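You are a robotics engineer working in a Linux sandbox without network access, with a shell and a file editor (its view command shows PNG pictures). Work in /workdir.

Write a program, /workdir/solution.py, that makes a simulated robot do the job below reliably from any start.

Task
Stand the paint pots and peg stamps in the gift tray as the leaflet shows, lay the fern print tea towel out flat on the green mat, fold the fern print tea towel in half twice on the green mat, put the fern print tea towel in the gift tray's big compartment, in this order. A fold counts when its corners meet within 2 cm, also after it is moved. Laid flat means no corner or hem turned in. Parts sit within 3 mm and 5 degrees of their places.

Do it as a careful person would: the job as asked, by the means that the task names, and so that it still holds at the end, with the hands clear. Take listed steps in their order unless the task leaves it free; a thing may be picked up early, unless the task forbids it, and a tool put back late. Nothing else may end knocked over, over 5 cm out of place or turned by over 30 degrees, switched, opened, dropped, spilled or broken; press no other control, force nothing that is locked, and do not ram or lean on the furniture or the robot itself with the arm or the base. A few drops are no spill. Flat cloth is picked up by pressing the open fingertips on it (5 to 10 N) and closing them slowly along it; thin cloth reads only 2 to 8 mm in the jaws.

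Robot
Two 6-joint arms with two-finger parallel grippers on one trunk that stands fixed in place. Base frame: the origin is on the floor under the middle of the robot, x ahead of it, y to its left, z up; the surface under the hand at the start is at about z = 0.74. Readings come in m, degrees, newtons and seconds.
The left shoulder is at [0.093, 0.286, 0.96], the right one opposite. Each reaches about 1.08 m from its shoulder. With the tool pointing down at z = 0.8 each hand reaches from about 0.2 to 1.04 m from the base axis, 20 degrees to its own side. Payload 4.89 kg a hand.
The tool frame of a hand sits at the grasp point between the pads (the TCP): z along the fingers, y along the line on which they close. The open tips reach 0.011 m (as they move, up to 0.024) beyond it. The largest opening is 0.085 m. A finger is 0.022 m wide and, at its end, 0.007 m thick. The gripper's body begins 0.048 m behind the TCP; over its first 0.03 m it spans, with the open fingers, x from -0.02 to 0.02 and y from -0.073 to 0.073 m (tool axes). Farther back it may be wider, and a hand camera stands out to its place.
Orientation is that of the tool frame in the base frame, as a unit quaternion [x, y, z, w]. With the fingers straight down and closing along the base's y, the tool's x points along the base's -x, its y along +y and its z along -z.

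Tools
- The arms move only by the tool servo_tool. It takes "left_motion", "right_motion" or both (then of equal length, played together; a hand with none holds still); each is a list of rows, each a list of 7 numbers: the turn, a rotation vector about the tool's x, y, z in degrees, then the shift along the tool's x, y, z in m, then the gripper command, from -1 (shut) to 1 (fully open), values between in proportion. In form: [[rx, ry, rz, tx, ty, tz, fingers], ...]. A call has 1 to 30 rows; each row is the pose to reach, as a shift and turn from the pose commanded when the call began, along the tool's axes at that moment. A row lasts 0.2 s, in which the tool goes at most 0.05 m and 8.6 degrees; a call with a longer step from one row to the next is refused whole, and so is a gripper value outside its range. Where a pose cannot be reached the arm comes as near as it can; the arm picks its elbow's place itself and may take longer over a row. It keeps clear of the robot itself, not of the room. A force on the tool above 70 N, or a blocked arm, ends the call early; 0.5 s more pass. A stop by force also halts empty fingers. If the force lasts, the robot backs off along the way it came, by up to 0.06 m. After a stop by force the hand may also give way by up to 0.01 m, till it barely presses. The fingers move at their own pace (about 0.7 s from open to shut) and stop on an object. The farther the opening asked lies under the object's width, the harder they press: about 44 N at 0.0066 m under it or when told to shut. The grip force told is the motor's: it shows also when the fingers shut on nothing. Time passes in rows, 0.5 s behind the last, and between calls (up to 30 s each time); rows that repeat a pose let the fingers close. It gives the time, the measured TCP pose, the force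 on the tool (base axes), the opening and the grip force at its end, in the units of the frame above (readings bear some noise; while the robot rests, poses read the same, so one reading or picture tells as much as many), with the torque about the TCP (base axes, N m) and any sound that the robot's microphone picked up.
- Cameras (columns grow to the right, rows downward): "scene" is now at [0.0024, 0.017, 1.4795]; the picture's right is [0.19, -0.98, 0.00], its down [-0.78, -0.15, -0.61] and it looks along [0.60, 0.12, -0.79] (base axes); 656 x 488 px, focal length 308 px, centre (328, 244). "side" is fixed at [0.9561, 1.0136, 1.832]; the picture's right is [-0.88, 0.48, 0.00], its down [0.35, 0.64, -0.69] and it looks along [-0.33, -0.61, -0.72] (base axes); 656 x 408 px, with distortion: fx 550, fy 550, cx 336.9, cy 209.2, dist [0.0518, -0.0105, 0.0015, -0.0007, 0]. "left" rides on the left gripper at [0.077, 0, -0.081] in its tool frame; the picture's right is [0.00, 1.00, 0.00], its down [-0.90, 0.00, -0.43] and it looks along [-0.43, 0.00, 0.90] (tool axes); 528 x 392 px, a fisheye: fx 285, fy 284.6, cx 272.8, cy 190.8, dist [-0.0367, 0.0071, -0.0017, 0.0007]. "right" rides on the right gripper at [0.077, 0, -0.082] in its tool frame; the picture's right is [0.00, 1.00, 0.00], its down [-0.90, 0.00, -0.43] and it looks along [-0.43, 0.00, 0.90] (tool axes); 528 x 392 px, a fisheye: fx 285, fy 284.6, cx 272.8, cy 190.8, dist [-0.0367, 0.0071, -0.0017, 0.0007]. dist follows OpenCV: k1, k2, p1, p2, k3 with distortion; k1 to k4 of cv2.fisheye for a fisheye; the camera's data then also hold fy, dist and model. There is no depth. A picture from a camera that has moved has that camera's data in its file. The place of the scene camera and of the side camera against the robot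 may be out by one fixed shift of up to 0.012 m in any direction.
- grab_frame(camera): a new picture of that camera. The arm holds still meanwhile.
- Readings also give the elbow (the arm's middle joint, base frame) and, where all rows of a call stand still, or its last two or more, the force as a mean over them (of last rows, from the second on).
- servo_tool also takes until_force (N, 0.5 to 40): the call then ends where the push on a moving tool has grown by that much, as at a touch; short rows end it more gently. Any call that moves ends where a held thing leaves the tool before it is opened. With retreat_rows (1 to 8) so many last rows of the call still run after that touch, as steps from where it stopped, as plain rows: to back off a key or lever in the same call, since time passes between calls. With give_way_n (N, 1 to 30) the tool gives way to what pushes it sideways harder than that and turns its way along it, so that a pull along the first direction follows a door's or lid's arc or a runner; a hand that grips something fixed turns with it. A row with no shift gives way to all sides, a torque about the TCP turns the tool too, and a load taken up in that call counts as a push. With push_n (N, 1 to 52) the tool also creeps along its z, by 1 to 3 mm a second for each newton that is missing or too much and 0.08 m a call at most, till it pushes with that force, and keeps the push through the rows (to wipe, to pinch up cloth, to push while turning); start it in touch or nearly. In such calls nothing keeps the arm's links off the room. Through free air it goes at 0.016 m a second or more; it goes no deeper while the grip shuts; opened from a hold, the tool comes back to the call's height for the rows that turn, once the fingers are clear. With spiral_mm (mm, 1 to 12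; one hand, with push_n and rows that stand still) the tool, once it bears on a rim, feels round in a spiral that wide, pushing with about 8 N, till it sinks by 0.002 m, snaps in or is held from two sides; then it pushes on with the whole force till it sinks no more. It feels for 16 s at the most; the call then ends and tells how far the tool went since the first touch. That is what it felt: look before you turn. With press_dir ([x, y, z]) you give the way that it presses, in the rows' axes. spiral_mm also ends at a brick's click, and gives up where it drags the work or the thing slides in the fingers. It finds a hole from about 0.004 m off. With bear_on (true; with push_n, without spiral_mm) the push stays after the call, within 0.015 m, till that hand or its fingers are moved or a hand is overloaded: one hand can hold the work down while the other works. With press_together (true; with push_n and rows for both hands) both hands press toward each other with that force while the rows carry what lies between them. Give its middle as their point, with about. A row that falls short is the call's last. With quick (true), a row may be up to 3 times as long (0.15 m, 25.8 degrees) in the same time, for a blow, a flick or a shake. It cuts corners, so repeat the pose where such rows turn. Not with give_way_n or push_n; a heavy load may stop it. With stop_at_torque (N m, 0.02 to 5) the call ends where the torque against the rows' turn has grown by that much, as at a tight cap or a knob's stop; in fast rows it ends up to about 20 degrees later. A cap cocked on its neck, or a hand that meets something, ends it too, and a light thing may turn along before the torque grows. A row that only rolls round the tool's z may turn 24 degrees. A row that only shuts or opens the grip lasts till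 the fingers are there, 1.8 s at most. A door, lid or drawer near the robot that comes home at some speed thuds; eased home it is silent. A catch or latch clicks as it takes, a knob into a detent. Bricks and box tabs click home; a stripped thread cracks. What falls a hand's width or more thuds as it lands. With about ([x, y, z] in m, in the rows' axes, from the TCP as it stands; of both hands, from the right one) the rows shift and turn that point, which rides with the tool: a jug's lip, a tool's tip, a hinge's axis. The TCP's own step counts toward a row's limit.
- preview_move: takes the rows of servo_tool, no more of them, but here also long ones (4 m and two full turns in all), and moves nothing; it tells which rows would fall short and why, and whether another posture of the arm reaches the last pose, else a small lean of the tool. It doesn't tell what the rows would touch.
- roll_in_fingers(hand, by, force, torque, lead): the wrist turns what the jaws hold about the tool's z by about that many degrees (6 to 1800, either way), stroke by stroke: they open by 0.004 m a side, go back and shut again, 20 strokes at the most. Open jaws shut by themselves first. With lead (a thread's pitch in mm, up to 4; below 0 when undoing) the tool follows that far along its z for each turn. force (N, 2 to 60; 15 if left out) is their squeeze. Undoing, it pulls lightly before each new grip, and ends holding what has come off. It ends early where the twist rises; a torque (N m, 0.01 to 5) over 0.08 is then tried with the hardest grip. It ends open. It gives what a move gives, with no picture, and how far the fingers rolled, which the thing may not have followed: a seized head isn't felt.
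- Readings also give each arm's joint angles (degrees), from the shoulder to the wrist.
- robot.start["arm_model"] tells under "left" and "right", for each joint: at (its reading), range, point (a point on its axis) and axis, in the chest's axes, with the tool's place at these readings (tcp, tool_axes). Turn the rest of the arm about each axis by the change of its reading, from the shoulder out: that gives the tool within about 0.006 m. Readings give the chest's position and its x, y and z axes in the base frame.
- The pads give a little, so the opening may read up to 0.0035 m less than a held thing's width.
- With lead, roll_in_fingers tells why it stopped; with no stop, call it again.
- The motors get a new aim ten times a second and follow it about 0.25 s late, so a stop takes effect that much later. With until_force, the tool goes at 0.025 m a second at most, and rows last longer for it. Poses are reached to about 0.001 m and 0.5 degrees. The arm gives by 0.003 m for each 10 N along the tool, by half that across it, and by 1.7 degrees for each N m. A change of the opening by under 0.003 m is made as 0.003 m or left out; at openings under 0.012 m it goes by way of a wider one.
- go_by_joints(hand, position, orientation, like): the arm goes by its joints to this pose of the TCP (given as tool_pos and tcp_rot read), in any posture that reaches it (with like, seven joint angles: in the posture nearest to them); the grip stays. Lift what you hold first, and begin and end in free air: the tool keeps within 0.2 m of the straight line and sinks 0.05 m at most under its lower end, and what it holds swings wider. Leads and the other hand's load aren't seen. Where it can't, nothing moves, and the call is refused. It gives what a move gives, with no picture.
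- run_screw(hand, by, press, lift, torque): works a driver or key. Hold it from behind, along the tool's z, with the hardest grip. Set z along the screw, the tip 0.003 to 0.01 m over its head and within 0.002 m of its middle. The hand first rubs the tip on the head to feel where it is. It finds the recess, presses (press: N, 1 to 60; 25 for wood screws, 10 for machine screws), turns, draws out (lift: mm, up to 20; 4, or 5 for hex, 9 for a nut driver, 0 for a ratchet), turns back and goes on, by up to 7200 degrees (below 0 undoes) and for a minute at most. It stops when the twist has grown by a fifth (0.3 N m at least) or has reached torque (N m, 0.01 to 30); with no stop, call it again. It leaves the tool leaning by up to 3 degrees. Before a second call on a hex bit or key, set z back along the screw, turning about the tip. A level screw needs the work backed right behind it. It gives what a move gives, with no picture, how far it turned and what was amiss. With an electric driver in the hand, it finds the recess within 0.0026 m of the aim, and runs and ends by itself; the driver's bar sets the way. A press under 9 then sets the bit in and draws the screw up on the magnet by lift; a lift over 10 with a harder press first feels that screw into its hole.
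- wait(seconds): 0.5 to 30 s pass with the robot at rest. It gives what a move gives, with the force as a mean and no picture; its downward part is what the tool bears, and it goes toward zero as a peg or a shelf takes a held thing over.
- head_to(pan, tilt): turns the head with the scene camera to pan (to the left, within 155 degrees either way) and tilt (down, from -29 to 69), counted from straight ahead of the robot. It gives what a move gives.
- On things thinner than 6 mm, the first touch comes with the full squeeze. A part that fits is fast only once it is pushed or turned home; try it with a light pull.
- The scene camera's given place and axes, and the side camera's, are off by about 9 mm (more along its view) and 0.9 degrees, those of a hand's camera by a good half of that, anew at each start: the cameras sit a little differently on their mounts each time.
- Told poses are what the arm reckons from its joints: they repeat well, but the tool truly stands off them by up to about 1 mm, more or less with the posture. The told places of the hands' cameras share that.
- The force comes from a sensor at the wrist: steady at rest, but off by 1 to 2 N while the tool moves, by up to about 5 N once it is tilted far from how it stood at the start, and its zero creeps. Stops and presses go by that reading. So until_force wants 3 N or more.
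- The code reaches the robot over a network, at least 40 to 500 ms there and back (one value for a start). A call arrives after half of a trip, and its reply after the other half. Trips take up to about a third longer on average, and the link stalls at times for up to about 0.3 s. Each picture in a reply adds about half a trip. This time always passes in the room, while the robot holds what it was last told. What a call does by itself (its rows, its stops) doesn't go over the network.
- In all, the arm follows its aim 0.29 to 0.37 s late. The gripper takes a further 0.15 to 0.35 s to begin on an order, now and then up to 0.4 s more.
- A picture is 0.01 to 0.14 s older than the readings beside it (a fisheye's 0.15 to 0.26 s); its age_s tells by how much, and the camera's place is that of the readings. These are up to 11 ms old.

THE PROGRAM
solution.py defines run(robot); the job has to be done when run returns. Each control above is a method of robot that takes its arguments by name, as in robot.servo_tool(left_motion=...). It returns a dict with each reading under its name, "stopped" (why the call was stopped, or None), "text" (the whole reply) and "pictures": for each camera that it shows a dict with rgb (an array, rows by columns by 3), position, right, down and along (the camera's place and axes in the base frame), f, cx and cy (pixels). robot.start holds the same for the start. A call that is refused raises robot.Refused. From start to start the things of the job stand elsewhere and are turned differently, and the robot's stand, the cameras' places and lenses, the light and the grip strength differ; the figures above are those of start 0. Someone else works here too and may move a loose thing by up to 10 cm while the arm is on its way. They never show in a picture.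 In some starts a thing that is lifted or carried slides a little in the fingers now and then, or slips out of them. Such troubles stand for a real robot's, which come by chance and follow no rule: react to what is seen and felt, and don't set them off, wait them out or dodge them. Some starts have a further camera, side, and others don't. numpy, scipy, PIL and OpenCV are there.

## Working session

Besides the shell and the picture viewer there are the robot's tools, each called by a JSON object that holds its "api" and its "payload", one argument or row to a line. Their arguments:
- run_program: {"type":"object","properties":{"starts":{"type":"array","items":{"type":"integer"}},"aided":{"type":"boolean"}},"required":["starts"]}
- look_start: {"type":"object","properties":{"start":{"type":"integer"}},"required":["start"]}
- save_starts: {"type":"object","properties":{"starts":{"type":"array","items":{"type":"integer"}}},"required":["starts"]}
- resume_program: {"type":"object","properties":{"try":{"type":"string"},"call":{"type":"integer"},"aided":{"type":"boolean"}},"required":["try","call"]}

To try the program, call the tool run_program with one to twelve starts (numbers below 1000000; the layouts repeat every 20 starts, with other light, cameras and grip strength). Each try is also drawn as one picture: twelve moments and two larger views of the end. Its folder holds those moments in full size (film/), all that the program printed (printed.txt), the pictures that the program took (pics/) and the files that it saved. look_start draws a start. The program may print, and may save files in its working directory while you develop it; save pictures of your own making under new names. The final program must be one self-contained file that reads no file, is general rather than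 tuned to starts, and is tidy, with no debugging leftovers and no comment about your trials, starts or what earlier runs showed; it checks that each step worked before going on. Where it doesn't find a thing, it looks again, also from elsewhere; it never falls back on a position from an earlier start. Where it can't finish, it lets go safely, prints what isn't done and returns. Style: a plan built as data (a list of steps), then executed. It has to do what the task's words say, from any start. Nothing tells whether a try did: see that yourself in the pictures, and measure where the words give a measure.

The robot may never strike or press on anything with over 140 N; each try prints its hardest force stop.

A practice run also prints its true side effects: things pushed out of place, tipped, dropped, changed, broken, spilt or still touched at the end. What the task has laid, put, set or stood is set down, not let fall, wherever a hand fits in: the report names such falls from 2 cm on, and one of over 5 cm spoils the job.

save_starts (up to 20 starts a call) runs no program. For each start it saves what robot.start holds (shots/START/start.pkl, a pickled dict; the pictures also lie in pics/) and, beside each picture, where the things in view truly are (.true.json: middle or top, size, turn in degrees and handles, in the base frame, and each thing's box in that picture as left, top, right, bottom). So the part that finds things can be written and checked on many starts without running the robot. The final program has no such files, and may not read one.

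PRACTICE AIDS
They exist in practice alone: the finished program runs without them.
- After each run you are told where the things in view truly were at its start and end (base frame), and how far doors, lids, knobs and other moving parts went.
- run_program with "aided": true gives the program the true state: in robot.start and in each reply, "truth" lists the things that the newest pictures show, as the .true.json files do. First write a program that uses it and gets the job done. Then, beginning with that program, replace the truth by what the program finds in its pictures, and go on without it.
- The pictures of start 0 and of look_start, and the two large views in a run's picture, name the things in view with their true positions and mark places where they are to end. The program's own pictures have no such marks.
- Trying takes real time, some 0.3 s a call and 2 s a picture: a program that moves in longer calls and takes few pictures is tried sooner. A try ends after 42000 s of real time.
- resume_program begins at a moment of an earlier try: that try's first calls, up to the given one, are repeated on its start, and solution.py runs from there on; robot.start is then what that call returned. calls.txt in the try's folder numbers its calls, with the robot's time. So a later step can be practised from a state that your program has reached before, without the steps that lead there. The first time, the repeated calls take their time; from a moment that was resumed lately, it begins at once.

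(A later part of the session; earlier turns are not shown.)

```bash
cd /workdir; cat src/j_cloth.py
```

```text
# ---------------------------------------------------------------- handling cloth

SPAN = 0.04  # the opening from which the fingers gather cloth
PRESS = 9.0  # newtons, with which they bear on it
INSET = 0.011  # from a hem to the middle of the fingertips
BRINK = 0.006  # from a corner to the inner face of the finger that is set on it
CAMERA = np.array([0.077, 0.0, -0.081])  # in the tool's frame
EMPTY = 0.0015  # shut fingers that read less hold no cloth


class Grip:
    """A pinch: the fingers meet at spot, both moving or only the one that goes along, whose tip may dip lower."""

    def __init__(self, spot, along, inward, centred=False, yaw=0.0, span=SPAN, dip=0.0):
        self.spot, self.along, self.inward = np.array(spot), unit(along), unit(inward)
        self.centred, self.yaw, self.span, self.dip = centred, yaw, span, dip

    @classmethod
    def at_corner(cls, corner, way):
        along = corner.edges[way]
        inward = way * left_of(along)
        return cls(corner.tip + (SPAN + BRINK) * along + INSET * inward, along, inward)

    @property
    def start(self):
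        """Where the middle between the open fingers is."""
        return self.spot - self.along * self.span / 2 * (not self.centred)


class Cloth:
    """Looks at the towel, pinches it, lifts it and lays it down."""

    def __init__(self, bench):
        self.bench, self.rig = bench, bench.rig
        self.held = set()
        self.outward = {}
        self.outline = None

    def look(self):
        """The towel's outline, from three places above the mat."""
        rig, mat, pictures = self.rig, self.bench.mat, []
        hand = "right" if "left" in self.held else "left"
        if not self.held:
            self.bench.park(OTHER[hand])
        rig.rise(hand, CRUISE)
        for ahead, aside in ((0.04, 0.18), (-0.18, 0.1), (0.0, -0.02 if self.held else -0.06)):
            for back in np.arange(0, 0.2, 0.02):
                axes = tool(0, np.degrees(np.arctan2(back - ahead, 0.4)) - 12)
                place = at(mat.point([ahead - back, SIDE[hand] * aside]), TABLE + 0.4) - axes @ CAMERA
                if rig.room(hand, place, axes) > 6:
                    break
            rig.go(hand, (place, axes, WIDE), rest=1)
            pictures.append(rig.picture(hand))
        self.outline = Outline(pictures, mat)
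        return self.outline

    def stance(self, hand, grip):
        """Tool axes for a pinch, as upright and as near the grip's yaw as the arm allows; None if out of reach."""
        yaw = grip.yaw + wrap(heading(grip.along) + 90 - grip.yaw, 180)
        roll = Rotation.from_rotvec(at(left_of(grip.along), 0.0) * -grip.dip / grip.span).as_matrix()
        for pitch in (0, 8, -8, 16, -16, 24, -24):
            for axes in (roll @ tool(yaw, pitch), roll @ tool(wrap(yaw + 180), pitch)):
                if abs(yaw_of(axes)) < 135 and all(self.rig.room(hand, self.touching(spot, axes, 0.0) + lift * UP, axes) > 4
                                                   for spot, lift in ((grip.start, 0.09), (grip.spot, 0.0))):
                    return axes
        return None

    def aloft(self, hand, tips, yaw):
        """The pose with the fingertips at a place, reaching forward aslant no more than the arm needs."""
        for lean in range(0, 61, 6):
            axes = turn("y", -lean) @ tool(yaw)
            place = tips - tip_reach(0.0) * axes[:, 2]
            if self.rig.room(hand, place, axes) > 12:
                break
        return place, axes

    def tips(self, hand):
        place, axes = self.rig.aim[hand]
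        return place + tip_reach(0.0) * axes[:, 2]

    def touching(self, spot, axes, opening):
        """Where the TCP is with the fingertips on the table at a spot."""
        return at(spot, TABLE + 0.011 * abs(axes[2, 0])) - tip_reach(opening) * axes[:, 2]

    def approach(self, hand, grip):
        """Brings the open fingers over a grip, and corrects the grip by a close look."""
        rig, axes = self.rig, self.stance(hand, grip)
        if axes is None or rig.go(hand, (self.touching(grip.start, axes, SPAN) + 0.09 * UP, axes, grip.span), rest=1):
            raise Trouble("a hand doesn't get to the towel")
        shift = self.outline.shift(rig.picture(hand), grip.start, self.bench.mat)
        if shift is None:
            raise Trouble("the towel isn't where it was")
        grip.spot = grip.spot + shift

    def pinch(self, grips):
        """Presses the open fingertips of one hand or both on the cloth and closes them along it."""
        rig = self.rig
        for hand in sorted(grips):
            self.approach(hand, grips[hand])
        places = {h: self.touching(grip.start, rig.aim[h][1], grip.span) for h, grip in grips.items()}
        if rig.move(**{h: (place + 0.02 * UP,) for h, place in places.items()}):
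            raise Trouble("a hand doesn't get to the towel")
        rig.move(step=0.005, options={"until_force": 5}, **{h: (place + 0.003 * UP,) for h, place in places.items()})
        rig.move(rest=1, options={"push_n": PRESS}, **{h: (None,) for h in grips})
        tracks = {}
        for hand, grip in grips.items():
            poses = []
            for share in (0.25, 0.5, 0.75, 1.0):
                poses += [(None, None, grip.span * (1 - share))]
                poses += [(rig.aim[hand][0] + at(share * (grip.spot - grip.start), 0.0),)] * (not grip.centred)
            tracks[hand] = rig.track(hand, poses + [(None,)])
            self.outward[hand] = -np.sign(grip.along @ rig.aim[hand][1][:2, 1])
        rig.play(tracks, push_n=PRESS)
        self.held |= set(grips)
        self.check(None)

    def check(self, stopped):
        """Makes sure that a move went through with the cloth still in the fingers."""
        if any(self.rig.width(hand) < EMPTY for hand in self.held):
            raise Trouble("the towel isn't in the fingers")
        if stopped:
            raise Trouble("a hand didn't get there with the towel")

    def release(self, *hands, opening=SPAN):
        """Opens the fingers and lifts them off."""
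        rig = self.rig
        rig.move(rest=1, **{h: (None, None, opening) for h in hands})
        clear = {h: (rig.aim[h][0] - 0.07 * rig.aim[h][1][:, 2],) for h in hands}
        if rig.move(step=0.025, **clear):
            rig.move(step=0.025, **clear)
        self.held -= set(hands)

    def smooth_out(self, span, level=TABLE):
        """Lets go by undoing the pinch: the loose end is swept under the outer finger, which draws the ridge flat."""
        rig, tracks = self.rig, {}
        for hand in self.held:
            axes, spot = rig.aim[hand][1], self.tips(hand)[:2]
            way = self.outward[hand] * unit(axes[:2, 1])

            def pose(out, lift, opening=0.0):
                return (self.touching(spot + out * way, axes, opening) + (level - TABLE + lift) * UP,)

            poses = [pose(0, 0.02), pose(-0.006, 0.011), pose(-0.012, 0.005), pose(-0.014, 0.001), pose(-0.014, 0.001), pose(0, 0.001)]
            for opening in np.linspace(0, span, 5)[1:]:
                poses += [pose(opening / 2, 0.001, opening), (None, None, opening)]
            tracks[hand] = rig.track(hand, poses)
        rig.play(tracks)
        self.release(*tracks, opening=span)

    def trail(self, hand, inward):
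        """Lets the towel hang from one hand, and draws it out along the mat toward that hand's side."""
        rig, mat, side = self.rig, self.bench.mat, SIDE[hand]
        self.bench.park(OTHER[hand])
        yaw = wrap(yaw_of(rig.aim[hand][1]) - 90 * side - heading(inward))
        yaw = yaw if abs(yaw) < 120 else wrap(yaw + 180)
        ahead = min(0.0, 0.72 - mat.centre[0])
        top, *way_down = (self.aloft(hand, at(mat.point([ahead, aside * side]), TABLE + height), yaw)
                          for aside, height in ((-0.15, 0.535), (-0.12, 0.49), (0.05, 0.32), (0.25, 0.12), (0.3, 0.09)))
        halfway = self.aloft(hand, at((self.tips(hand) + top[0]) / 2, TABLE + 0.33), (yaw + yaw_of(rig.aim[hand][1])) / 2)
        self.check(rig.go(hand, halfway, top, step=0.035, rest=4))
        self.check(rig.go(hand, *way_down, step=0.03))

    def middle(self):
        return np.mean([self.tips(h) for h in self.held], axis=0)

    def bar(self):
        """From the right hand's fingertips to the left one's."""
        return (self.tips("left") - self.tips("right"))[:2]

    def spread(self):
        return float(np.linalg.norm(self.bar()))

    def swing(self, middle, height, angle=0.0, scale=1.0, step=0.03, rest=0):
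        """Moves the hands that hold the cloth like the ends of a bar, which turns by an angle and grows by a scale."""
        hands, centre, goal = sorted(self.held), self.middle(), at(middle, TABLE + height)

        def tips(hand, share):
            arm = (self.tips(hand) - centre) * [1 + share * (scale - 1), 1 + share * (scale - 1), 1 - share]
            return centre + share * (goal - centre) + turn("z", share * angle) @ arm

        first = {h: self.rig.aim[h][1] for h in hands}
        last = {h: self.aloft(h, tips(h, 1.0), np.clip(swivel(first[h]) + angle, -135, 135))[1] for h in hands}
        turning = max(10 * Rotation.from_matrix(first[h].T @ between(first[h], last[h], 0.1)).magnitude() for h in hands)
        longest = max(distance(tips(h, 0.0), tips(h, 0.1)) for h in hands) * 10
        rows = int(max(longest / step, turning / 0.12)) + 1
        tracks = {h: [] for h in hands}
        for hand in hands:
            for share in np.r_[np.linspace(0, 1, rows + 1)[1:], [1.0] * rest]:
                axes = between(first[hand], last[hand], share)
                tracks[hand].append((tips(hand, share) - tip_reach(0.0) * axes[:, 2], axes, 0.0))
        self.check(self.rig.play(tracks))

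    def stretch(self, longest):
        """Draws the hands apart till the cloth between them is taut, or they are that far apart."""
        rig = self.rig
        way, slack = unit(self.tips("left") - self.tips("right")), longest - self.spread()
        if slack > 0.004 and rig.move(step=0.0025, options={"until_force": 3.5},
                                      **{h: (rig.aim[h][0] + SIDE[h] * way * slack / 2,) for h in HANDS}):
            rig.move(**{h: (rig.aim[h][0] - SIDE[h] * way * 0.002,) for h in HANDS})
        self.check(None)

    def hoist(self):
        """Hangs the towel between both hands, taut, over the middle of the mat."""
        mat = self.bench.mat
        near = mat.point([min(0.0, 0.72 - mat.centre[0]), 0.0])
        self.swing((self.middle()[:2] + near) / 2, 0.17, scale=0.96)
        self.swing(near, LONG + 0.01, wrap(mat.yaw + 90 - heading(self.bar())), rest=2)
        self.stretch(np.hypot(LONG, SHORT) - 0.02)

    def lay(self, way, depth, end, course, floor=0.0):
        """Lays down what hangs that deep so that it trails, going that way to end by a course of (drag to come, length laid)."""
        for k, (drag, laid) in enumerate(course):
            self.swing(end - (depth - laid + drag) * way, floor + depth - laid, step=0.02 if k else 0.03, rest=0 if k else 3)
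        self.swing(end, floor + 0.022, step=0.02, rest=1)

    def lay_out(self, away, depth, end, floor=0.0):
        """Lays the towel on the mat, going away from the robot (1) over the table's edge, or toward it (-1)."""
        mat = self.bench.mat
        if away > 0:
            drag = end[0] + mat.half[0] + 0.055 - depth
            course = (drag, -0.03), (drag + 0.03, 0.02), (0.03, 0.04)
        else:
            drag = min(mat.half[0] - 0.025 - end[0] - depth, 0.09)
            course = (drag, -0.025), (0.01 + drag / 2, 0.015), (0.015, 0.06)
        self.lay(away * direction(mat.yaw), depth, mat.point(end), course, floor)

    def free_empty_hands(self):
        for hand in [h for h in self.held if self.rig.width(h) < EMPTY]:
            self.release(hand)

    def put_down(self):
        """Lowers what the hands still hold onto the mat and lets go."""
        rig, mat = self.rig, self.bench.mat
        self.free_empty_hands()
        if len(self.held) == 1:
            hand = next(iter(self.held))
            self.bench.park(OTHER[hand])
            spot, yaw = mat.point(np.clip(mat.local(self.tips(hand)), [-0.03, -0.1], [0.03, 0.1])), swivel(rig.aim[hand][1])
            rig.go(hand, *(self.aloft(hand, at(spot, z), yaw) for z in (self.tips(hand)[2], TABLE + 0.04)), step=0.03)
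        elif self.held:
            shift = at(mat.centre - self.middle()[:2], 0.0)
            rig.move(step=0.03, **{h: (rig.aim[h][0] + shift,) for h in HANDS})
            rig.move(step=0.03, **{h: (rig.aim[h][0] + (TABLE + 0.04 - self.tips(h)[2]) * UP,) for h in HANDS})
        if self.held:
            self.release(*self.held)
```

```bash
cd /workdir; cat src/l_fold.py; cat exp/r9.py; cat src/z_dev2.py
```

```text
# ---------------------------------------------------------------- folding the towel and putting it in the tray

# courses of (drag to come, length laid): sideways on the mat, and over the tray's rim
LONG_RUN = ((0.09, -0.03), (0.05, 0.015), (0.015, 0.06))
OVER_RIM = ((0.015, -0.03), (0.03, 0.0), (0.01, 0.03))


class Folder:
    """Folds by pinching up both ends of the middle line, lifting, and laying the hanging halves down together."""

    def __init__(self, cloth):
        self.cloth, self.rig, self.bench, self.mat = cloth, cloth.rig, cloth.bench, cloth.bench.mat
        self.to_crease = self.to_curl = None

    def middle_line(self, way):
        """The ends of the middle line that lies most nearly along a way, first the one behind; and the length across."""
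        frame = self.cloth.outline.frame()
        middles = (frame + np.roll(frame, -1, 0)) / 2
        k = max(range(4), key=lambda n: unit(middles[n - 2] - middles[n]) @ way)
        return middles[k], middles[k - 2], distance(middles[k - 1], middles[k - 3])

    def lift(self, grips, across):
        """Hangs the towel by its middle line, and gives how deep it hangs."""
        cloth = self.cloth
        cloth.pinch(grips)
        depth, spread = (across - grips["left"].span) / 2, cloth.spread()
        cloth.swing(cloth.middle(), depth + 0.03)
        cloth.swing(cloth.middle(), depth + 0.03, wrap(self.mat.yaw - heading(cloth.bar()), 90))
        cloth.stretch(spread + 0.015)
        return depth

    def settle(self, way, size):
        """Sets the crease down, lets go, and makes sure that no layer stands out beyond the others."""
        cloth = self.cloth
        cloth.swing(cloth.middle()[:2] + 0.004 * way, 0.008, step=0.01)
        cloth.release(*HANDS, opening=0.026)
        outline = cloth.look()
        excess = outline.sides() - np.repeat(sorted(size), 2)
        if excess.max() > 0.019 or excess.min() < -0.016:
            raise Trouble("the corners of the fold don't meet")

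    def first(self):
        """Brings the short hems together; the corner that curls most is to trail, so that it isn't turned under."""
        cloth, mat, outline = self.cloth, self.mat, self.cloth.outline
        self.to_curl = max(outline.frame(), key=lambda point: outline.corner_near(point).flaw) - outline.centre
        near, far, across = self.middle_line(direction(mat.yaw))
        along = unit(far - near)
        ends = [Grip(end + way * (INSET + 0.003) * along, left_of(along), way * along, centred=True) for way, end in ((1, near), (-1, far))]

        def merit(hand):
            room = self.rig.room(hand, *cloth.aloft(hand, at(mat.point([0.12, -0.17 * SIDE[hand]]), TABLE + 0.23), 0.0))
            return cloth.stance(hand, ends[1]) is not None, min(room, 12), -SIDE[hand] * self.to_curl[1]

        hand = max(HANDS, key=merit)
        way = self.to_crease = direction(mat.yaw + 90 * SIDE[hand])
        depth = self.lift({hand: ends[1], OTHER[hand]: ends[0]}, across)
        cloth.lay(way, depth, mat.point([-0.015, 0.0]) + 0.15 * way, LONG_RUN)
        self.settle(way, (SHORT, LONG / 2))

    def second(self):
        """Brings the long hems together."""
        cloth, mat = self.cloth, self.mat
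        right, left, across = self.middle_line(direction(mat.yaw + 90))
        along, away = unit(left - right), -np.sign(self.to_curl[0])
        grips = {hand: Grip(end - SIDE[hand] * 0.022 * along, left_of(along), -SIDE[hand] * along, True, -90.0 * SIDE[hand], 0.07)
                 for hand, end in (("left", left), ("right", right))}
        depth = self.lift(grips, across)
        cloth.lay_out(away, depth, [0.055 * away - 0.045, 0.06])
        self.settle(away * direction(mat.yaw), (SHORT / 2, LONG / 2))

    def stow(self):
        """Takes all layers at the first crease, and lays the towel along the big compartment."""
        cloth, tray, span = self.cloth, self.bench.tray, 0.065
        hems, crease, _ = self.middle_line(self.to_crease)
        outward, length = unit(crease - hems), distance(crease, hems)
        self.bench.park("right")
        cloth.pinch({"left": Grip(crease - (span - 0.004) * outward, -outward, -outward, span=span, dip=0.0036)})
        depth, yaw = length - span + 0.004, swivel(self.rig.aim["left"][1])
        angle = min((wrap(tray.yaw + k - heading(outward)) for k in (0, 180)), key=lambda a: abs(yaw + a))
        way = direction(heading(outward) + angle)
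        end = tray.point(COMPARTMENT) + (depth - length / 2) * way
        cloth.swing(cloth.middle()[:2] - 0.3 * depth * outward, 0.6 * depth, step=0.02)
        cloth.swing(cloth.middle()[:2] - 0.3 * depth * outward, depth + 0.1, step=0.02)
        cloth.swing(end - (depth + 0.045) * way, depth + 0.1, angle)
        cloth.lay(way, depth, end, OVER_RIM, TRAY_FLOOR - TABLE + 0.006)
        cloth.smooth_out(0.055, TRAY_FLOOR + 0.005)


spy_swings('left', 'right')
@guarded
def run(robot):
    name, bench, rig, cloth = resumed(robot); mat = bench.mat
    cloth.look(); f = Folder(cloth); f.to_curl = np.array([0.1, 0.2])
    f.second()
def draw_outline(o, pictures, name, marks=()):
    ims = [o.chart.view(p, p.rgb, TABLE) for p in pictures]
    im = np.ascontiguousarray(ims[0][..., ::-1]).copy()
    clear = o.chart.view(pictures[0], pictures[0].clear.astype(np.float32), TABLE) > 0.99
    for p, i in list(zip(pictures, ims))[1:]:
        c = o.chart.view(p, p.clear.astype(np.float32), TABLE) > 0.99
        im[c & ~clear] = i[..., ::-1][c & ~clear]; clear |= c
    im = np.ascontiguousarray(im.transpose(1, 0, 2)[::-1, ::-1]); H, W = im.shape[:2]
    def px(p):
        c = o.chart.index(p); return int(round(W - 1 - c[1])), int(round(H - 1 - c[0]))
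    for p, h in zip(o.points, o.heights):
        cv2.circle(im, px(p), 1, (255, 0, 0) if h < 0.004 else (0, 255, 255) if h < 0.008 else (0, 128, 255) if h < 0.015 else (0, 0, 255), -1)
    for c in o.corners:
        if c.flaw < 5:
            cv2.circle(im, px(c.tip), 3, (255, 0, 255), -1)
            cv2.putText(im, f'{c.flaw:.1f}', px(c.tip - 0.012 * c.inward), 0, 0.5, (255, 255, 255), 1, cv2.LINE_AA)
    t = TRUTH.get('fern print tea towel')
    for k, c in enumerate(t['own_corners'] if t else []):
        cv2.drawMarker(im, px(np.array(c[:2])), (0, 0, 0), cv2.MARKER_TILTED_CROSS, 9, 1)
        cv2.putText(im, f"{'abcd'[k]}{(c[2] - .74) * 1000:.0f}", px(np.array(c[:2]) + [-0.012, 0]), 0, 0.45, (0, 0, 160), 1, cv2.LINE_AA)
    for m in marks: cv2.drawMarker(im, px(m), (0, 0, 255), cv2.MARKER_CROSS, 12, 2)
    cv2.putText(im, f'area {o.area / LONG / SHORT:.2f}', (W - 110, 14), 0, 0.5, (0, 0, 0), 1, cv2.LINE_AA)
    cv2.imwrite(name, im)
def towel_truth():
    t = TRUTH.get('fern print tea towel')
    if not t: return ''
    C = np.array(t['own_corners'])
    return f"T {np.round(C * 1000).astype(int).tolist()} open {t['lies_open']} top {t['top_z']} sides {np.round(np.linalg.norm(C - np.roll(C, -1, 0), axis=1) * 1000).astype(int).tolist()}"
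_outline_init = Outline.__init__
def _spy_outline(self, pictures, mat):
    _outline_init(self, pictures, mat); _state['o'] = _state.get('o', 0) + 1; _state['outline'] = self
    name = f"o{_state['o']:02d}"; draw_outline(self, pictures, name + '.png')
    _json.dump(dict(pics=[p.name for p in pictures], mat=[mat.centre.tolist(), mat.yaw, mat.half.tolist()]), open(name + '.json', 'w'))
    log(name, f'area {self.area / LONG / SHORT:.2f}', [round(c.flaw, 1) for c in self.corners[:4]], np.round(np.array(cv2.minAreaRect(self.points.astype(np.float32))[1]) * 1000), towel_truth())
Outline.__init__ = _spy_outline
trace(Cloth, 'trail', 'lay_out', 'smooth_out', 'put_down')
_shift = Outline.shift
def _spy_shift(self, *a):
    r = _shift(self, *a); log('   shift', None if r is None else r * 1000); return r
Outline.shift = _spy_shift
def nearest_corner(rig, hand):
    t = TRUTH.get('fern print tea towel')
    if not t: return ''
    p, a = rig.pose(hand); C = (np.array(t['own_corners']) - p) @ a * 1000 - [0, 0, 23.5]; k = np.linalg.norm(C, axis=1).argmin()
    return f"{'abcd'[k]} {C[k].round().astype(int).tolist()}"
_pinch = Cloth.pinch
def _spy_pinch(self, grips):
    name = f"o{_state['o']:02d}.png"; im = cv2.imread(name); o = _state['outline']; H, W = im.shape[:2]
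    def px(p):
        c = o.chart.index(p); return int(round(W - 1 - c[1])), int(round(H - 1 - c[0]))
    for hand, grip in grips.items():
        for s in (-1, 1):
            m = grip.start + s * (grip.span / 2 + 0.003) * grip.along
            cv2.line(im, px(m - 0.011 * left_of(grip.along)), px(m + 0.011 * left_of(grip.along)), (0, 160, 0) if hand == 'left' else (160, 0, 160), 3)
    cv2.imwrite(name, im); t = _state['t']
    try: _pinch(self, grips)
    finally:
        if TRUTH: self.rig.picture(sorted(grips)[0])
        for hand, grip in grips.items(): log('pinch', hand, grip.spot * 1000, 'yaw %.0f' % yaw_of(self.rig.aim[hand][1]), 'tilt %.0f' % np.degrees(np.arccos(min(1, -self.rig.aim[hand][1][2, 2]))), 'w', self.rig.width(hand), 'took %.0f' % (_state['t'] - t), nearest_corner(self.rig, hand))
Cloth.pinch = _spy_pinch
_stretch = Cloth.stretch
def _spy_stretch(self, longest):
    d = distance(self.tips('left'), self.tips('right')); _stretch(self, longest)
    log('stretch %.3f -> %.3f of %.3f' % (d, distance(self.tips('left'), self.tips('right')), longest), [self.rig.width(h) for h in HANDS], [nearest_corner(self.rig, h) for h in HANDS] if TRUTH and snap(self.rig) is None else '')
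Cloth.stretch = _spy_stretch
_check = Cloth.check
def _spy_check(self, stopped):
    try: _check(self, stopped)
    except Trouble as e: log('   CHECK', e, {h: (self.rig.width(h), (self.rig.pose(h)[0] * 1000).round().tolist()) for h in self.held}, str(stopped)[:80]); raise
Cloth.check = _spy_check
def guarded(f):
    def run(robot):
        import traceback
        try: f(robot)
        except Exception: log(traceback.format_exc()); print('CRASH', traceback.format_exc().strip().split('\n')[-1])
        print('t', _state.get('t'), 'real', round(_time.time() - _state['t0']))
    return run
def snap(rig, cam='scene', note=None):
    rgb = rig.robot.grab_frame(camera=cam)['pictures'][cam]['rgb']; _state['s'] = _state.get('s', 0) + 1
    cv2.imwrite(f"s{_state['s']:02d}.png", np.ascontiguousarray(rgb[..., ::-1]))
    if note is not None: log(f"s{_state['s']:02d}", note, towel_truth())
def fold_truth():
    t = TRUTH.get('fern print tea towel')
    if not t: return ''
    C = np.array(t['own_corners']); d = lambda i, j: int(round(distance(C[i], C[j]) * 1000))
    return f"ab {d(0, 1)} cd {d(2, 3)} bc {d(1, 2)} da {d(3, 0)} ac {d(0, 2)} bd {d(1, 3)}"
def corner_text():
    t = TRUTH.get('fern print tea towel')
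    if not t: return ''
    C = np.round(np.array(t['own_corners']) * 1000).astype(int) - [0, 0, 740]
    return ' '.join(f"{k}({c[0]},{c[1]},{c[2]})" for k, c in zip('abcd', C))
def spy_swings(*cams):
    _swing, _release = Cloth.swing, Cloth.release
    def note(self, what):
        for cam in cams: snap(self.rig, cam)
        log(f"s{_state['s']:02d}", what, 'tip', (self.tips('left') - TABLE * UP) * 1000, [round(self.rig.width(h) * 1000, 1) for h in HANDS], corner_text())
    def swing(self, *a, **k): _swing(self, *a, **k); note(self, 'swing')
    def release(self, *a, **k): _release(self, *a, **k); note(self, 'release')
    Cloth.swing, Cloth.release = swing, release
```

```bash
cd /workdir; cat src/a_head.py src/c_rig.py src/g_bench.py; cat src/z_dev.py
```

```text
"""Packs the gift set: stands the pots and stamps in the tray, then spreads, folds and adds the towel.

Lengths are in metres and angles in degrees, in the robot's base frame.
"""
import functools

import cv2
import numpy as np
from scipy import ndimage
from scipy.optimize import least_squares
from scipy.sparse import coo_matrix, csgraph
from scipy.spatial.transform import Rotation

HANDS = ("left", "right")
UP = np.array([0.0, 0.0, 1.0])
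TABLE = 0.74  # height of the table top
WIDE = 0.085  # the largest opening


class Trouble(Exception):
    """A step didn't work out."""


# ---------------------------------------------------------------- geometry

def turn(axis, degrees):
    return Rotation.from_euler(axis, degrees, degrees=True).as_matrix()


def tool(yaw=0.0, pitch=0.0, roll=0.0):
    """Tool axes: fingers down and camera toward the robot at zero; pitch swings the tips away from the camera."""
    return turn("z", yaw) @ turn("y", -pitch) @ turn("x", roll) @ np.diag([-1.0, 1.0, -1.0])


def yaw_of(axes):
    return float(np.degrees(np.arctan2(-axes[0, 1], axes[1, 1])))


def swivel(axes):
    """The yaw that the tool has once it is swung upright about the base's y."""
    return yaw_of(turn("y", np.degrees(np.arctan2(axes[0, 2], -axes[2, 2]))) @ axes)


def between(first, last, share):
    """Tool axes part of the way from first to last, turning by way of zero yaw, where the wrist has room."""
    yaws = yaw_of(first), yaw_of(last)
    lean, last_lean = turn("z", -yaws[0]) @ first, turn("z", -yaws[1]) @ last
    change = Rotation.from_matrix(lean.T @ last_lean).as_rotvec()
    return turn("z", yaws[0] + share * (yaws[1] - yaws[0])) @ lean @ Rotation.from_rotvec(share * change).as_matrix()


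def unit(v):
    v = np.asarray(v, float)
    return v / max(np.linalg.norm(v), 1e-12)


def heading(v):
    return float(np.degrees(np.arctan2(v[1], v[0])))


def direction(degrees):
    return np.array([np.cos(np.radians(degrees)), np.sin(np.radians(degrees))])


def left_of(v):
    return np.array([-v[1], v[0]])


def wrap(degrees, period=360.0):
    return (degrees + period / 2) % period - period / 2


def at(xy, z):
    xy = np.asarray(xy, float)[..., :2]
    return np.concatenate([xy, np.broadcast_to(z, xy.shape[:-1])[..., None]], -1)


def distance(a, b):
    return float(np.linalg.norm(np.asarray(a) - np.asarray(b)))


def tip_reach(width):
    """How far the fingertips stand beyond the TCP at an opening."""
    return float(np.interp(width, [0.02, 0.03, 0.04, 0.06, WIDE], [0.0235, 0.023, 0.0218, 0.018, 0.0101]))


# ---------------------------------------------------------------- the robot

class Arm:
    """Kinematics of one arm, to tell beforehand which poses it reaches."""

    def __init__(self, model, chest):
        self.chest = np.array(chest, float)
        self.moving = [i for i, axis in enumerate(model["axis"]) if np.any(axis)]
        self.zero = np.array(model["at"], float)[self.moving]
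        self.limits = np.array(model["range"], float)[self.moving]
        self.points = np.array(model["point"], float)[self.moving]
        self.axes = np.array([unit(model["axis"][i]) for i in self.moving])
        self.tcp = np.array(model["tcp"], float)
        self.tool_axes = Rotation.from_matrix(np.array(model["tool_axes"], float).T).as_matrix()

    def forward(self, angles):
        turns = Rotation.from_rotvec(self.axes * (angles - self.zero)[:, None], degrees=True).as_matrix()
        axes, shift, joints, lines = np.eye(3), self.chest, [], []
        for point, axis, step in zip(self.points, self.axes, turns):
            joints.append(axes @ point + shift)
            lines.append(axes @ axis)
            axes = axes @ step
            shift = joints[-1] - axes @ point
        return axes @ self.tcp + shift, axes @ self.tool_axes, np.array(joints), np.array(lines)

    def solve(self, place, axes, seed):
        """Joint angles for a pose in the posture of seed, or None."""
        angles = np.array(seed, float)
        for _ in range(60):
            tcp, tool_axes, joints, lines = self.forward(angles)
            error = np.r_[place - tcp, 0.3 * Rotation.from_matrix(axes @ tool_axes.T).as_rotvec()]
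            if np.linalg.norm(error) < 3e-4:
                return angles
            jacobian = np.r_[np.cross(lines, tcp - joints).T, 0.3 * lines.T]
            step = np.degrees(np.linalg.solve(jacobian.T @ jacobian + 1e-4 * np.eye(6), jacobian.T @ error))
            angles += step * min(1.0, 20 / np.abs(step).max())
        return None

    def room(self, angles):
        """Degrees left before a joint's end, a stretched elbow or a straight wrist."""
        if angles is None:
            return -90.0
        ends = np.minimum(angles - self.limits[:, 0], self.limits[:, 1] - angles).min()
        return float(min(ends, angles[2] - 12, angles[4] - 15, 165 - angles[4]))


class Rig:
    """Moves the hands to poses in the base frame and takes pictures."""

    def __init__(self, robot):
        self.robot = robot
        self.reading = robot.start
        self.arms = {h: Arm(robot.start["arm_model"][h], robot.start["chest position"]) for h in HANDS}
        self.aim = {h: self.pose(h) for h in HANDS}
        self.opening = {h: WIDE for h in HANDS}
        self.mount = {h: np.zeros(6) for h in HANDS}
        self.balance = {h: np.ones(3) for h in HANDS}

    def pose(self, hand):
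        return (np.array(self.reading[hand + "_tool_pos"], float),
                Rotation.from_quat(self.reading[hand + "_tcp_rot"]).as_matrix())

    def width(self, hand):
        return self.reading[hand + "_grip_width"]

    def force(self, hand):
        return np.array(self.reading[hand + "_wrist_force"], float)

    def joints(self, hand):
        return np.array(self.reading[hand + "_joint angles"], float)[self.arms[hand].moving]

    def room(self, hand, place, axes):
        arm = self.arms[hand]
        return arm.room(arm.solve(np.asarray(place, float), axes, arm.zero))

    def picture(self, hand):
        picture = Picture(self.robot.grab_frame(camera=hand)["pictures"][hand], self.mount[hand], self.balance[hand])
        picture.hide_gripper(*self.pose(hand), self.width(hand))
        return picture

    def play(self, tracks, **options):
        """Sends each hand through its list of (place, axes, opening); gives why it stopped, or None."""
        length = max(len(track) for track in tracks.values())
        tracks = {h: track + track[-1:] * (length - len(track)) for h, track in tracks.items()}
        for first in range(0, length, 30):
            motions = {}
            for hand, track in tracks.items():
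                origin, frame = self.aim[hand]
                motions[hand + "_motion"] = [
                    np.r_[Rotation.from_matrix(frame.T @ axes).as_rotvec(degrees=True), frame.T @ (place - origin),
                          np.clip(2 * opening / WIDE - 1, -1, 1)].tolist()
                    for place, axes, opening in track[first:first + 30]]
            try:
                self.reading = self.robot.servo_tool(**motions, **options)
            except self.robot.Refused as refusal:
                raise Trouble(f"a move was refused ({refusal})") from refusal
            stopped = self.reading["stopped"]
            for hand, track in tracks.items():
                place, axes, self.opening[hand] = track[first:first + 30][-1]
                if not stopped and "push_n" not in options and distance(self.pose(hand)[0], place) > 0.012:
                    stopped = "fell short"
            for hand, track in tracks.items():
                self.follow(hand, *track[first:first + 30][-1][:2], bool(stopped or "push_n" in options))
            if stopped:
                return stopped
        return None

    def follow(self, hand, place, axes, cut_short):
        """Keeps the record of the commanded pose, from which rows count, in line with the readings."""
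        now, now_axes = self.pose(hand)
        twist = Rotation.from_matrix(axes.T @ now_axes).as_rotvec()
        twist_share = 1.0 if np.linalg.norm(twist) > np.radians(1.2) else 0.0 if cut_short else 0.25
        share = 1.0 if cut_short or distance(now, place) > 0.002 else 0.25
        self.aim[hand] = (place + share * (now - place), axes @ Rotation.from_rotvec(twist_share * twist).as_matrix())

    def track(self, hand, poses, step=0.045, rows=1):
        """Rows along straight legs through (place, axes, opening) poses; None keeps a value."""
        (place, axes), opening, track = self.aim[hand], self.opening[hand], []
        for pose in poses:
            pose = tuple(pose) + (None,) * (3 - len(pose))
            goal = place if pose[0] is None else np.asarray(pose[0], float)
            goal_axes = axes if pose[1] is None else pose[1]
            opening = opening if pose[2] is None else pose[2]
            angle = 10 * Rotation.from_matrix(axes.T @ between(axes, goal_axes, 0.1)).magnitude()
            count = int(max(rows, np.ceil(distance(goal, place) / step), np.ceil(angle / 0.135)))
            track += [(place + (goal - place) * k / count, between(axes, goal_axes, k / count), opening)
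                      for k in range(1, count + 1)]
            place, axes = goal, goal_axes
        return track

    def go(self, hand, *poses, step=0.045, rest=0, **options):
        """Moves one hand through the poses and rests for some rows."""
        track = self.track(hand, poses, step)
        return self.play({hand: track + track[-1:] * rest}, **options)

    def grip(self, hand, opening):
        return self.go(hand, (None, None, opening))

    def rise(self, hand, z, **options):
        place = self.aim[hand][0]
        return self.go(hand, (at(place, z),), **options) if place[2] < z - 0.001 else None

    def move(self, step=0.045, rest=0, options=None, **goals):
        """Moves the hands together, each to a (place, axes, opening), and rests for some rows."""
        rows = max(len(self.track(h, [goal], step)) for h, goal in goals.items())
        tracks = {h: self.track(h, [goal], step, rows) for h, goal in goals.items()}
        return self.play({h: t + t[-1:] * rest for h, t in tracks.items()}, **(options or {}))


# ---------------------------------------------------------------- getting one's bearings

SIDE = {"left": 1, "right": -1}
OTHER = {"left": "right", "right": "left"}
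CRUISE = TABLE + 0.15  # a height of the TCP that clears everything on the table


class Bench:
    """The robot at its table, and what it knows of the things on it."""

    def __init__(self, robot):
        self.rig = Rig(robot)
        self.mat = self.tray = None
        self.loose = {}
        self.packed = []

    def get_bearings(self):
        """Finds the mat, calibrates the hand cameras on its edges and finds the tray."""
        rig, views, mat = self.rig, {h: [] for h in HANDS}, None
        for ahead, aside in ((0.6, 0.33), (0.75, 0.22), (0.5, 0.22)):
            rig.move(rest=1, **{h: ([ahead, SIDE[h] * aside, 1.1], tool(0, -15), WIDE) for h in HANDS})
            for hand in HANDS:
                views[hand].append(rig.picture(hand))
            mat = sight_mat(views["left"] + views["right"])
            if mat is not None and mat.half.min() > 0.16:
                break
        if mat is None:
            raise Trouble("the green mat isn't to be seen")
        for back, aside, height, yaw, pitch in ((0.06, 0.2, 0.24, 0, -15), (0.1, 0.22, 0.17, 80, -10), (0.1, 0.22, 0.17, -80, -10)):
            rig.move(rest=1, **{h: (at(mat.point([-back, SIDE[h] * aside]), TABLE + height), tool(SIDE[h] * yaw, pitch))
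                                for h in HANDS})
            for hand in HANDS:
                views[hand].append(rig.picture(hand))
        for hand in HANDS:
            rig.balance[hand] = white_balance(views[hand], mat)
            for picture in views[hand]:
                picture.balance = rig.balance[hand]
        self.mat, rig.mount, misfit = calibrate(views, mat)
        if misfit > 1.0:
            raise Trouble("the hand cameras don't agree on the mat's edges")
        self.tray = sight_tray(views["left"], self.mat.point([0, 0.4]))

    def parking(self, hand):
        return at(self.mat.point([-0.1, SIDE[hand] * 0.42]), TABLE + 0.24), tool(0, -10)

    def park(self, hand):
        place = self.rig.aim[hand][0]
        if distance(place, self.parking(hand)[0]) > 0.01 and self.rig.go(hand, (at(place, max(place[2], CRUISE)),), self.parking(hand)):
            self.rig.go(hand, self.parking(hand))

    def make_way(self, hand, spot):
        """Parks the other hand if it is near where this one is going."""
        if SIDE[hand] * (spot[1] - self.rig.aim[OTHER[hand]][0][1]) < 0.4:
            self.park(OTHER[hand])

    def travel(self, hand, place, axes, opening=None):
        """Takes a hand up, across and down to a pose."""
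        self.make_way(hand, place)
        start, legs = self.rig.aim[hand][0], []
        if distance(start[:2], place[:2]) > 0.04:
            legs += [(at(start, CRUISE),)] * int(start[2] < CRUISE - 0.002)
            legs += [(at(place, CRUISE), axes, opening)] * int(place[2] < CRUISE - 0.002)
        return self.rig.go(hand, *legs, (place, axes, opening), rest=1)

    def look(self, hand, spot, height=0.26, yaw=0.0):
        """A picture from above a spot on the table, or from as near to it as the hand gets."""
        axes = tool(yaw, -12)
        place = at(np.asarray(spot, float) + 0.05 * direction(yaw), TABLE + height)
        for _ in range(12):
            if self.rig.room(hand, place, axes) > 4:
                break
            place = place + at(0.03 * unit(self.parking(hand)[0][:2] - place[:2]), 0.0)
        self.travel(hand, place, axes, WIDE)
        return self.rig.picture(hand)

    def let_go(self):
        """Sets down whatever the hands hold, opens them and lifts them clear."""
        rig = self.rig
        for hand in HANDS:
            if rig.width(hand) > rig.opening[hand] + 0.001 and rig.opening[hand] < 0.04:
                rig.go(hand, (at(rig.aim[hand][0], TABLE + 0.03),), step=0.005, until_force=5)
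            if rig.opening[hand] < 0.05:
                rig.grip(hand, 0.052)
            rig.rise(hand, CRUISE)


# ======== development hooks
import json as _json, time as _time, pickle as _pickle
np.set_printoptions(precision=1, suppress=True, linewidth=200)
_log = open('log.txt', 'w')
TRUTH = {}
_state = dict(n=0, calls=0, t0=_time.time())
def log(*a):
    print(f"[{_state.get('t', 0):6.1f} c{_state['calls']}]", *a, file=_log, flush=True)
class Spy:
    def __init__(self, robot):
        self._r = robot; self.start = robot.start; self.Refused = robot.Refused; self.note(robot.start)
    def note(self, rep):
        tr = rep.get('truth') or []
        for t in (tr['things'] if isinstance(tr, dict) else tr): TRUTH[t['name']] = t
        if 't' in rep: _state['t'] = rep['t']
    def __getattr__(self, name):
        f = getattr(self._r, name)
        def call(**k):
            rep = f(**k); _state['calls'] += 1; self.note(rep); self.last = rep
            if rep.get('stopped') or 'spiral_mm' in k or 'ound' in rep.get('text', ''):
                hands = [h for h in HANDS if h + '_motion' in k]
                log('   stop:', str(rep.get('stopped')).split('; the commanded')[0].replace('the force on the tool changed by as much as was asked', 'touch')[:300], [l for l in rep['text'].split('\n') if 'ound' in l or 'spiral' in l or 'felt' in l][:2] if not rep.get('stopped') else '',
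                    *[(np.round(rep[h + '_tool_pos'], 4).tolist(), rep[h + '_wrist_force'], rep[h + '_grip_width']) for h in hands])
            return rep
        return call
_picture = Rig.picture
def _spy_picture(self, hand):
    p = _picture(self, hand); d = self.robot.last['pictures'][hand]
    _state['n'] += 1; name = f"p{_state['n']:03d}_{hand}"; p.name = name
    cv2.imwrite(name + '.png', p.rgb[..., ::-1])
    j = {k: (v.tolist() if hasattr(v, 'tolist') else v) for k, v in d.items() if k != 'rgb'}
    j.update(tcp=self.pose(hand)[0].tolist(), tcp_axes=self.pose(hand)[1].tolist(), width=self.width(hand), mount=self.mount[hand].tolist(), balance=self.balance[hand].tolist(), truth=TRUTH)
    _json.dump(j, open(name + '.json', 'w')); log('   pic', name)
    return p
Rig.picture = _spy_picture
def true_of(name):
    for n, t in TRUTH.items():
        if n.split()[0] == name.split()[0] and n.split()[-1] == name.split()[-1]: return t
def show(v):
    if isinstance(v, Part):
        t = true_of(v.name); e = f" err {(v.centre - t['centre']) * 1000} tilt {t['tilt']}" if t else ''
        return f"<{v.name} {'L%d' % heading(v.axis) if v.lying else 'S' if v.axis[2] > 0 else 'UPSIDE'} {np.round(v.centre * 1000)}{e}>"
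    if isinstance(v, Picture): return getattr(v, 'name', 'pic')
    if isinstance(v, np.ndarray): return str(v * 1000) if v.ndim == 1 and v.size < 7 else f'arr{v.shape}'
    if isinstance(v, (list, tuple)): return '(' + ', '.join(show(x) for x in v[:8]) + ')'
    if isinstance(v, float): return f'{v:.4g}'
    return str(v)[:100] if isinstance(v, (str, int, bool, np.bool_, type(None), dict)) else type(v).__name__
def trace(cls, *names):
    for n in names:
        def wrapper(self, *a, _f=getattr(cls, n), _n=n, **k):
            log(_n, show(a))
            try: r = _f(self, *a, **k)
            except Trouble as e: log(_n, 'TROUBLE', e); raise
            if r is not None: log('  ', _n, '->', show(r))
            return r
        setattr(cls, n, wrapper)
```

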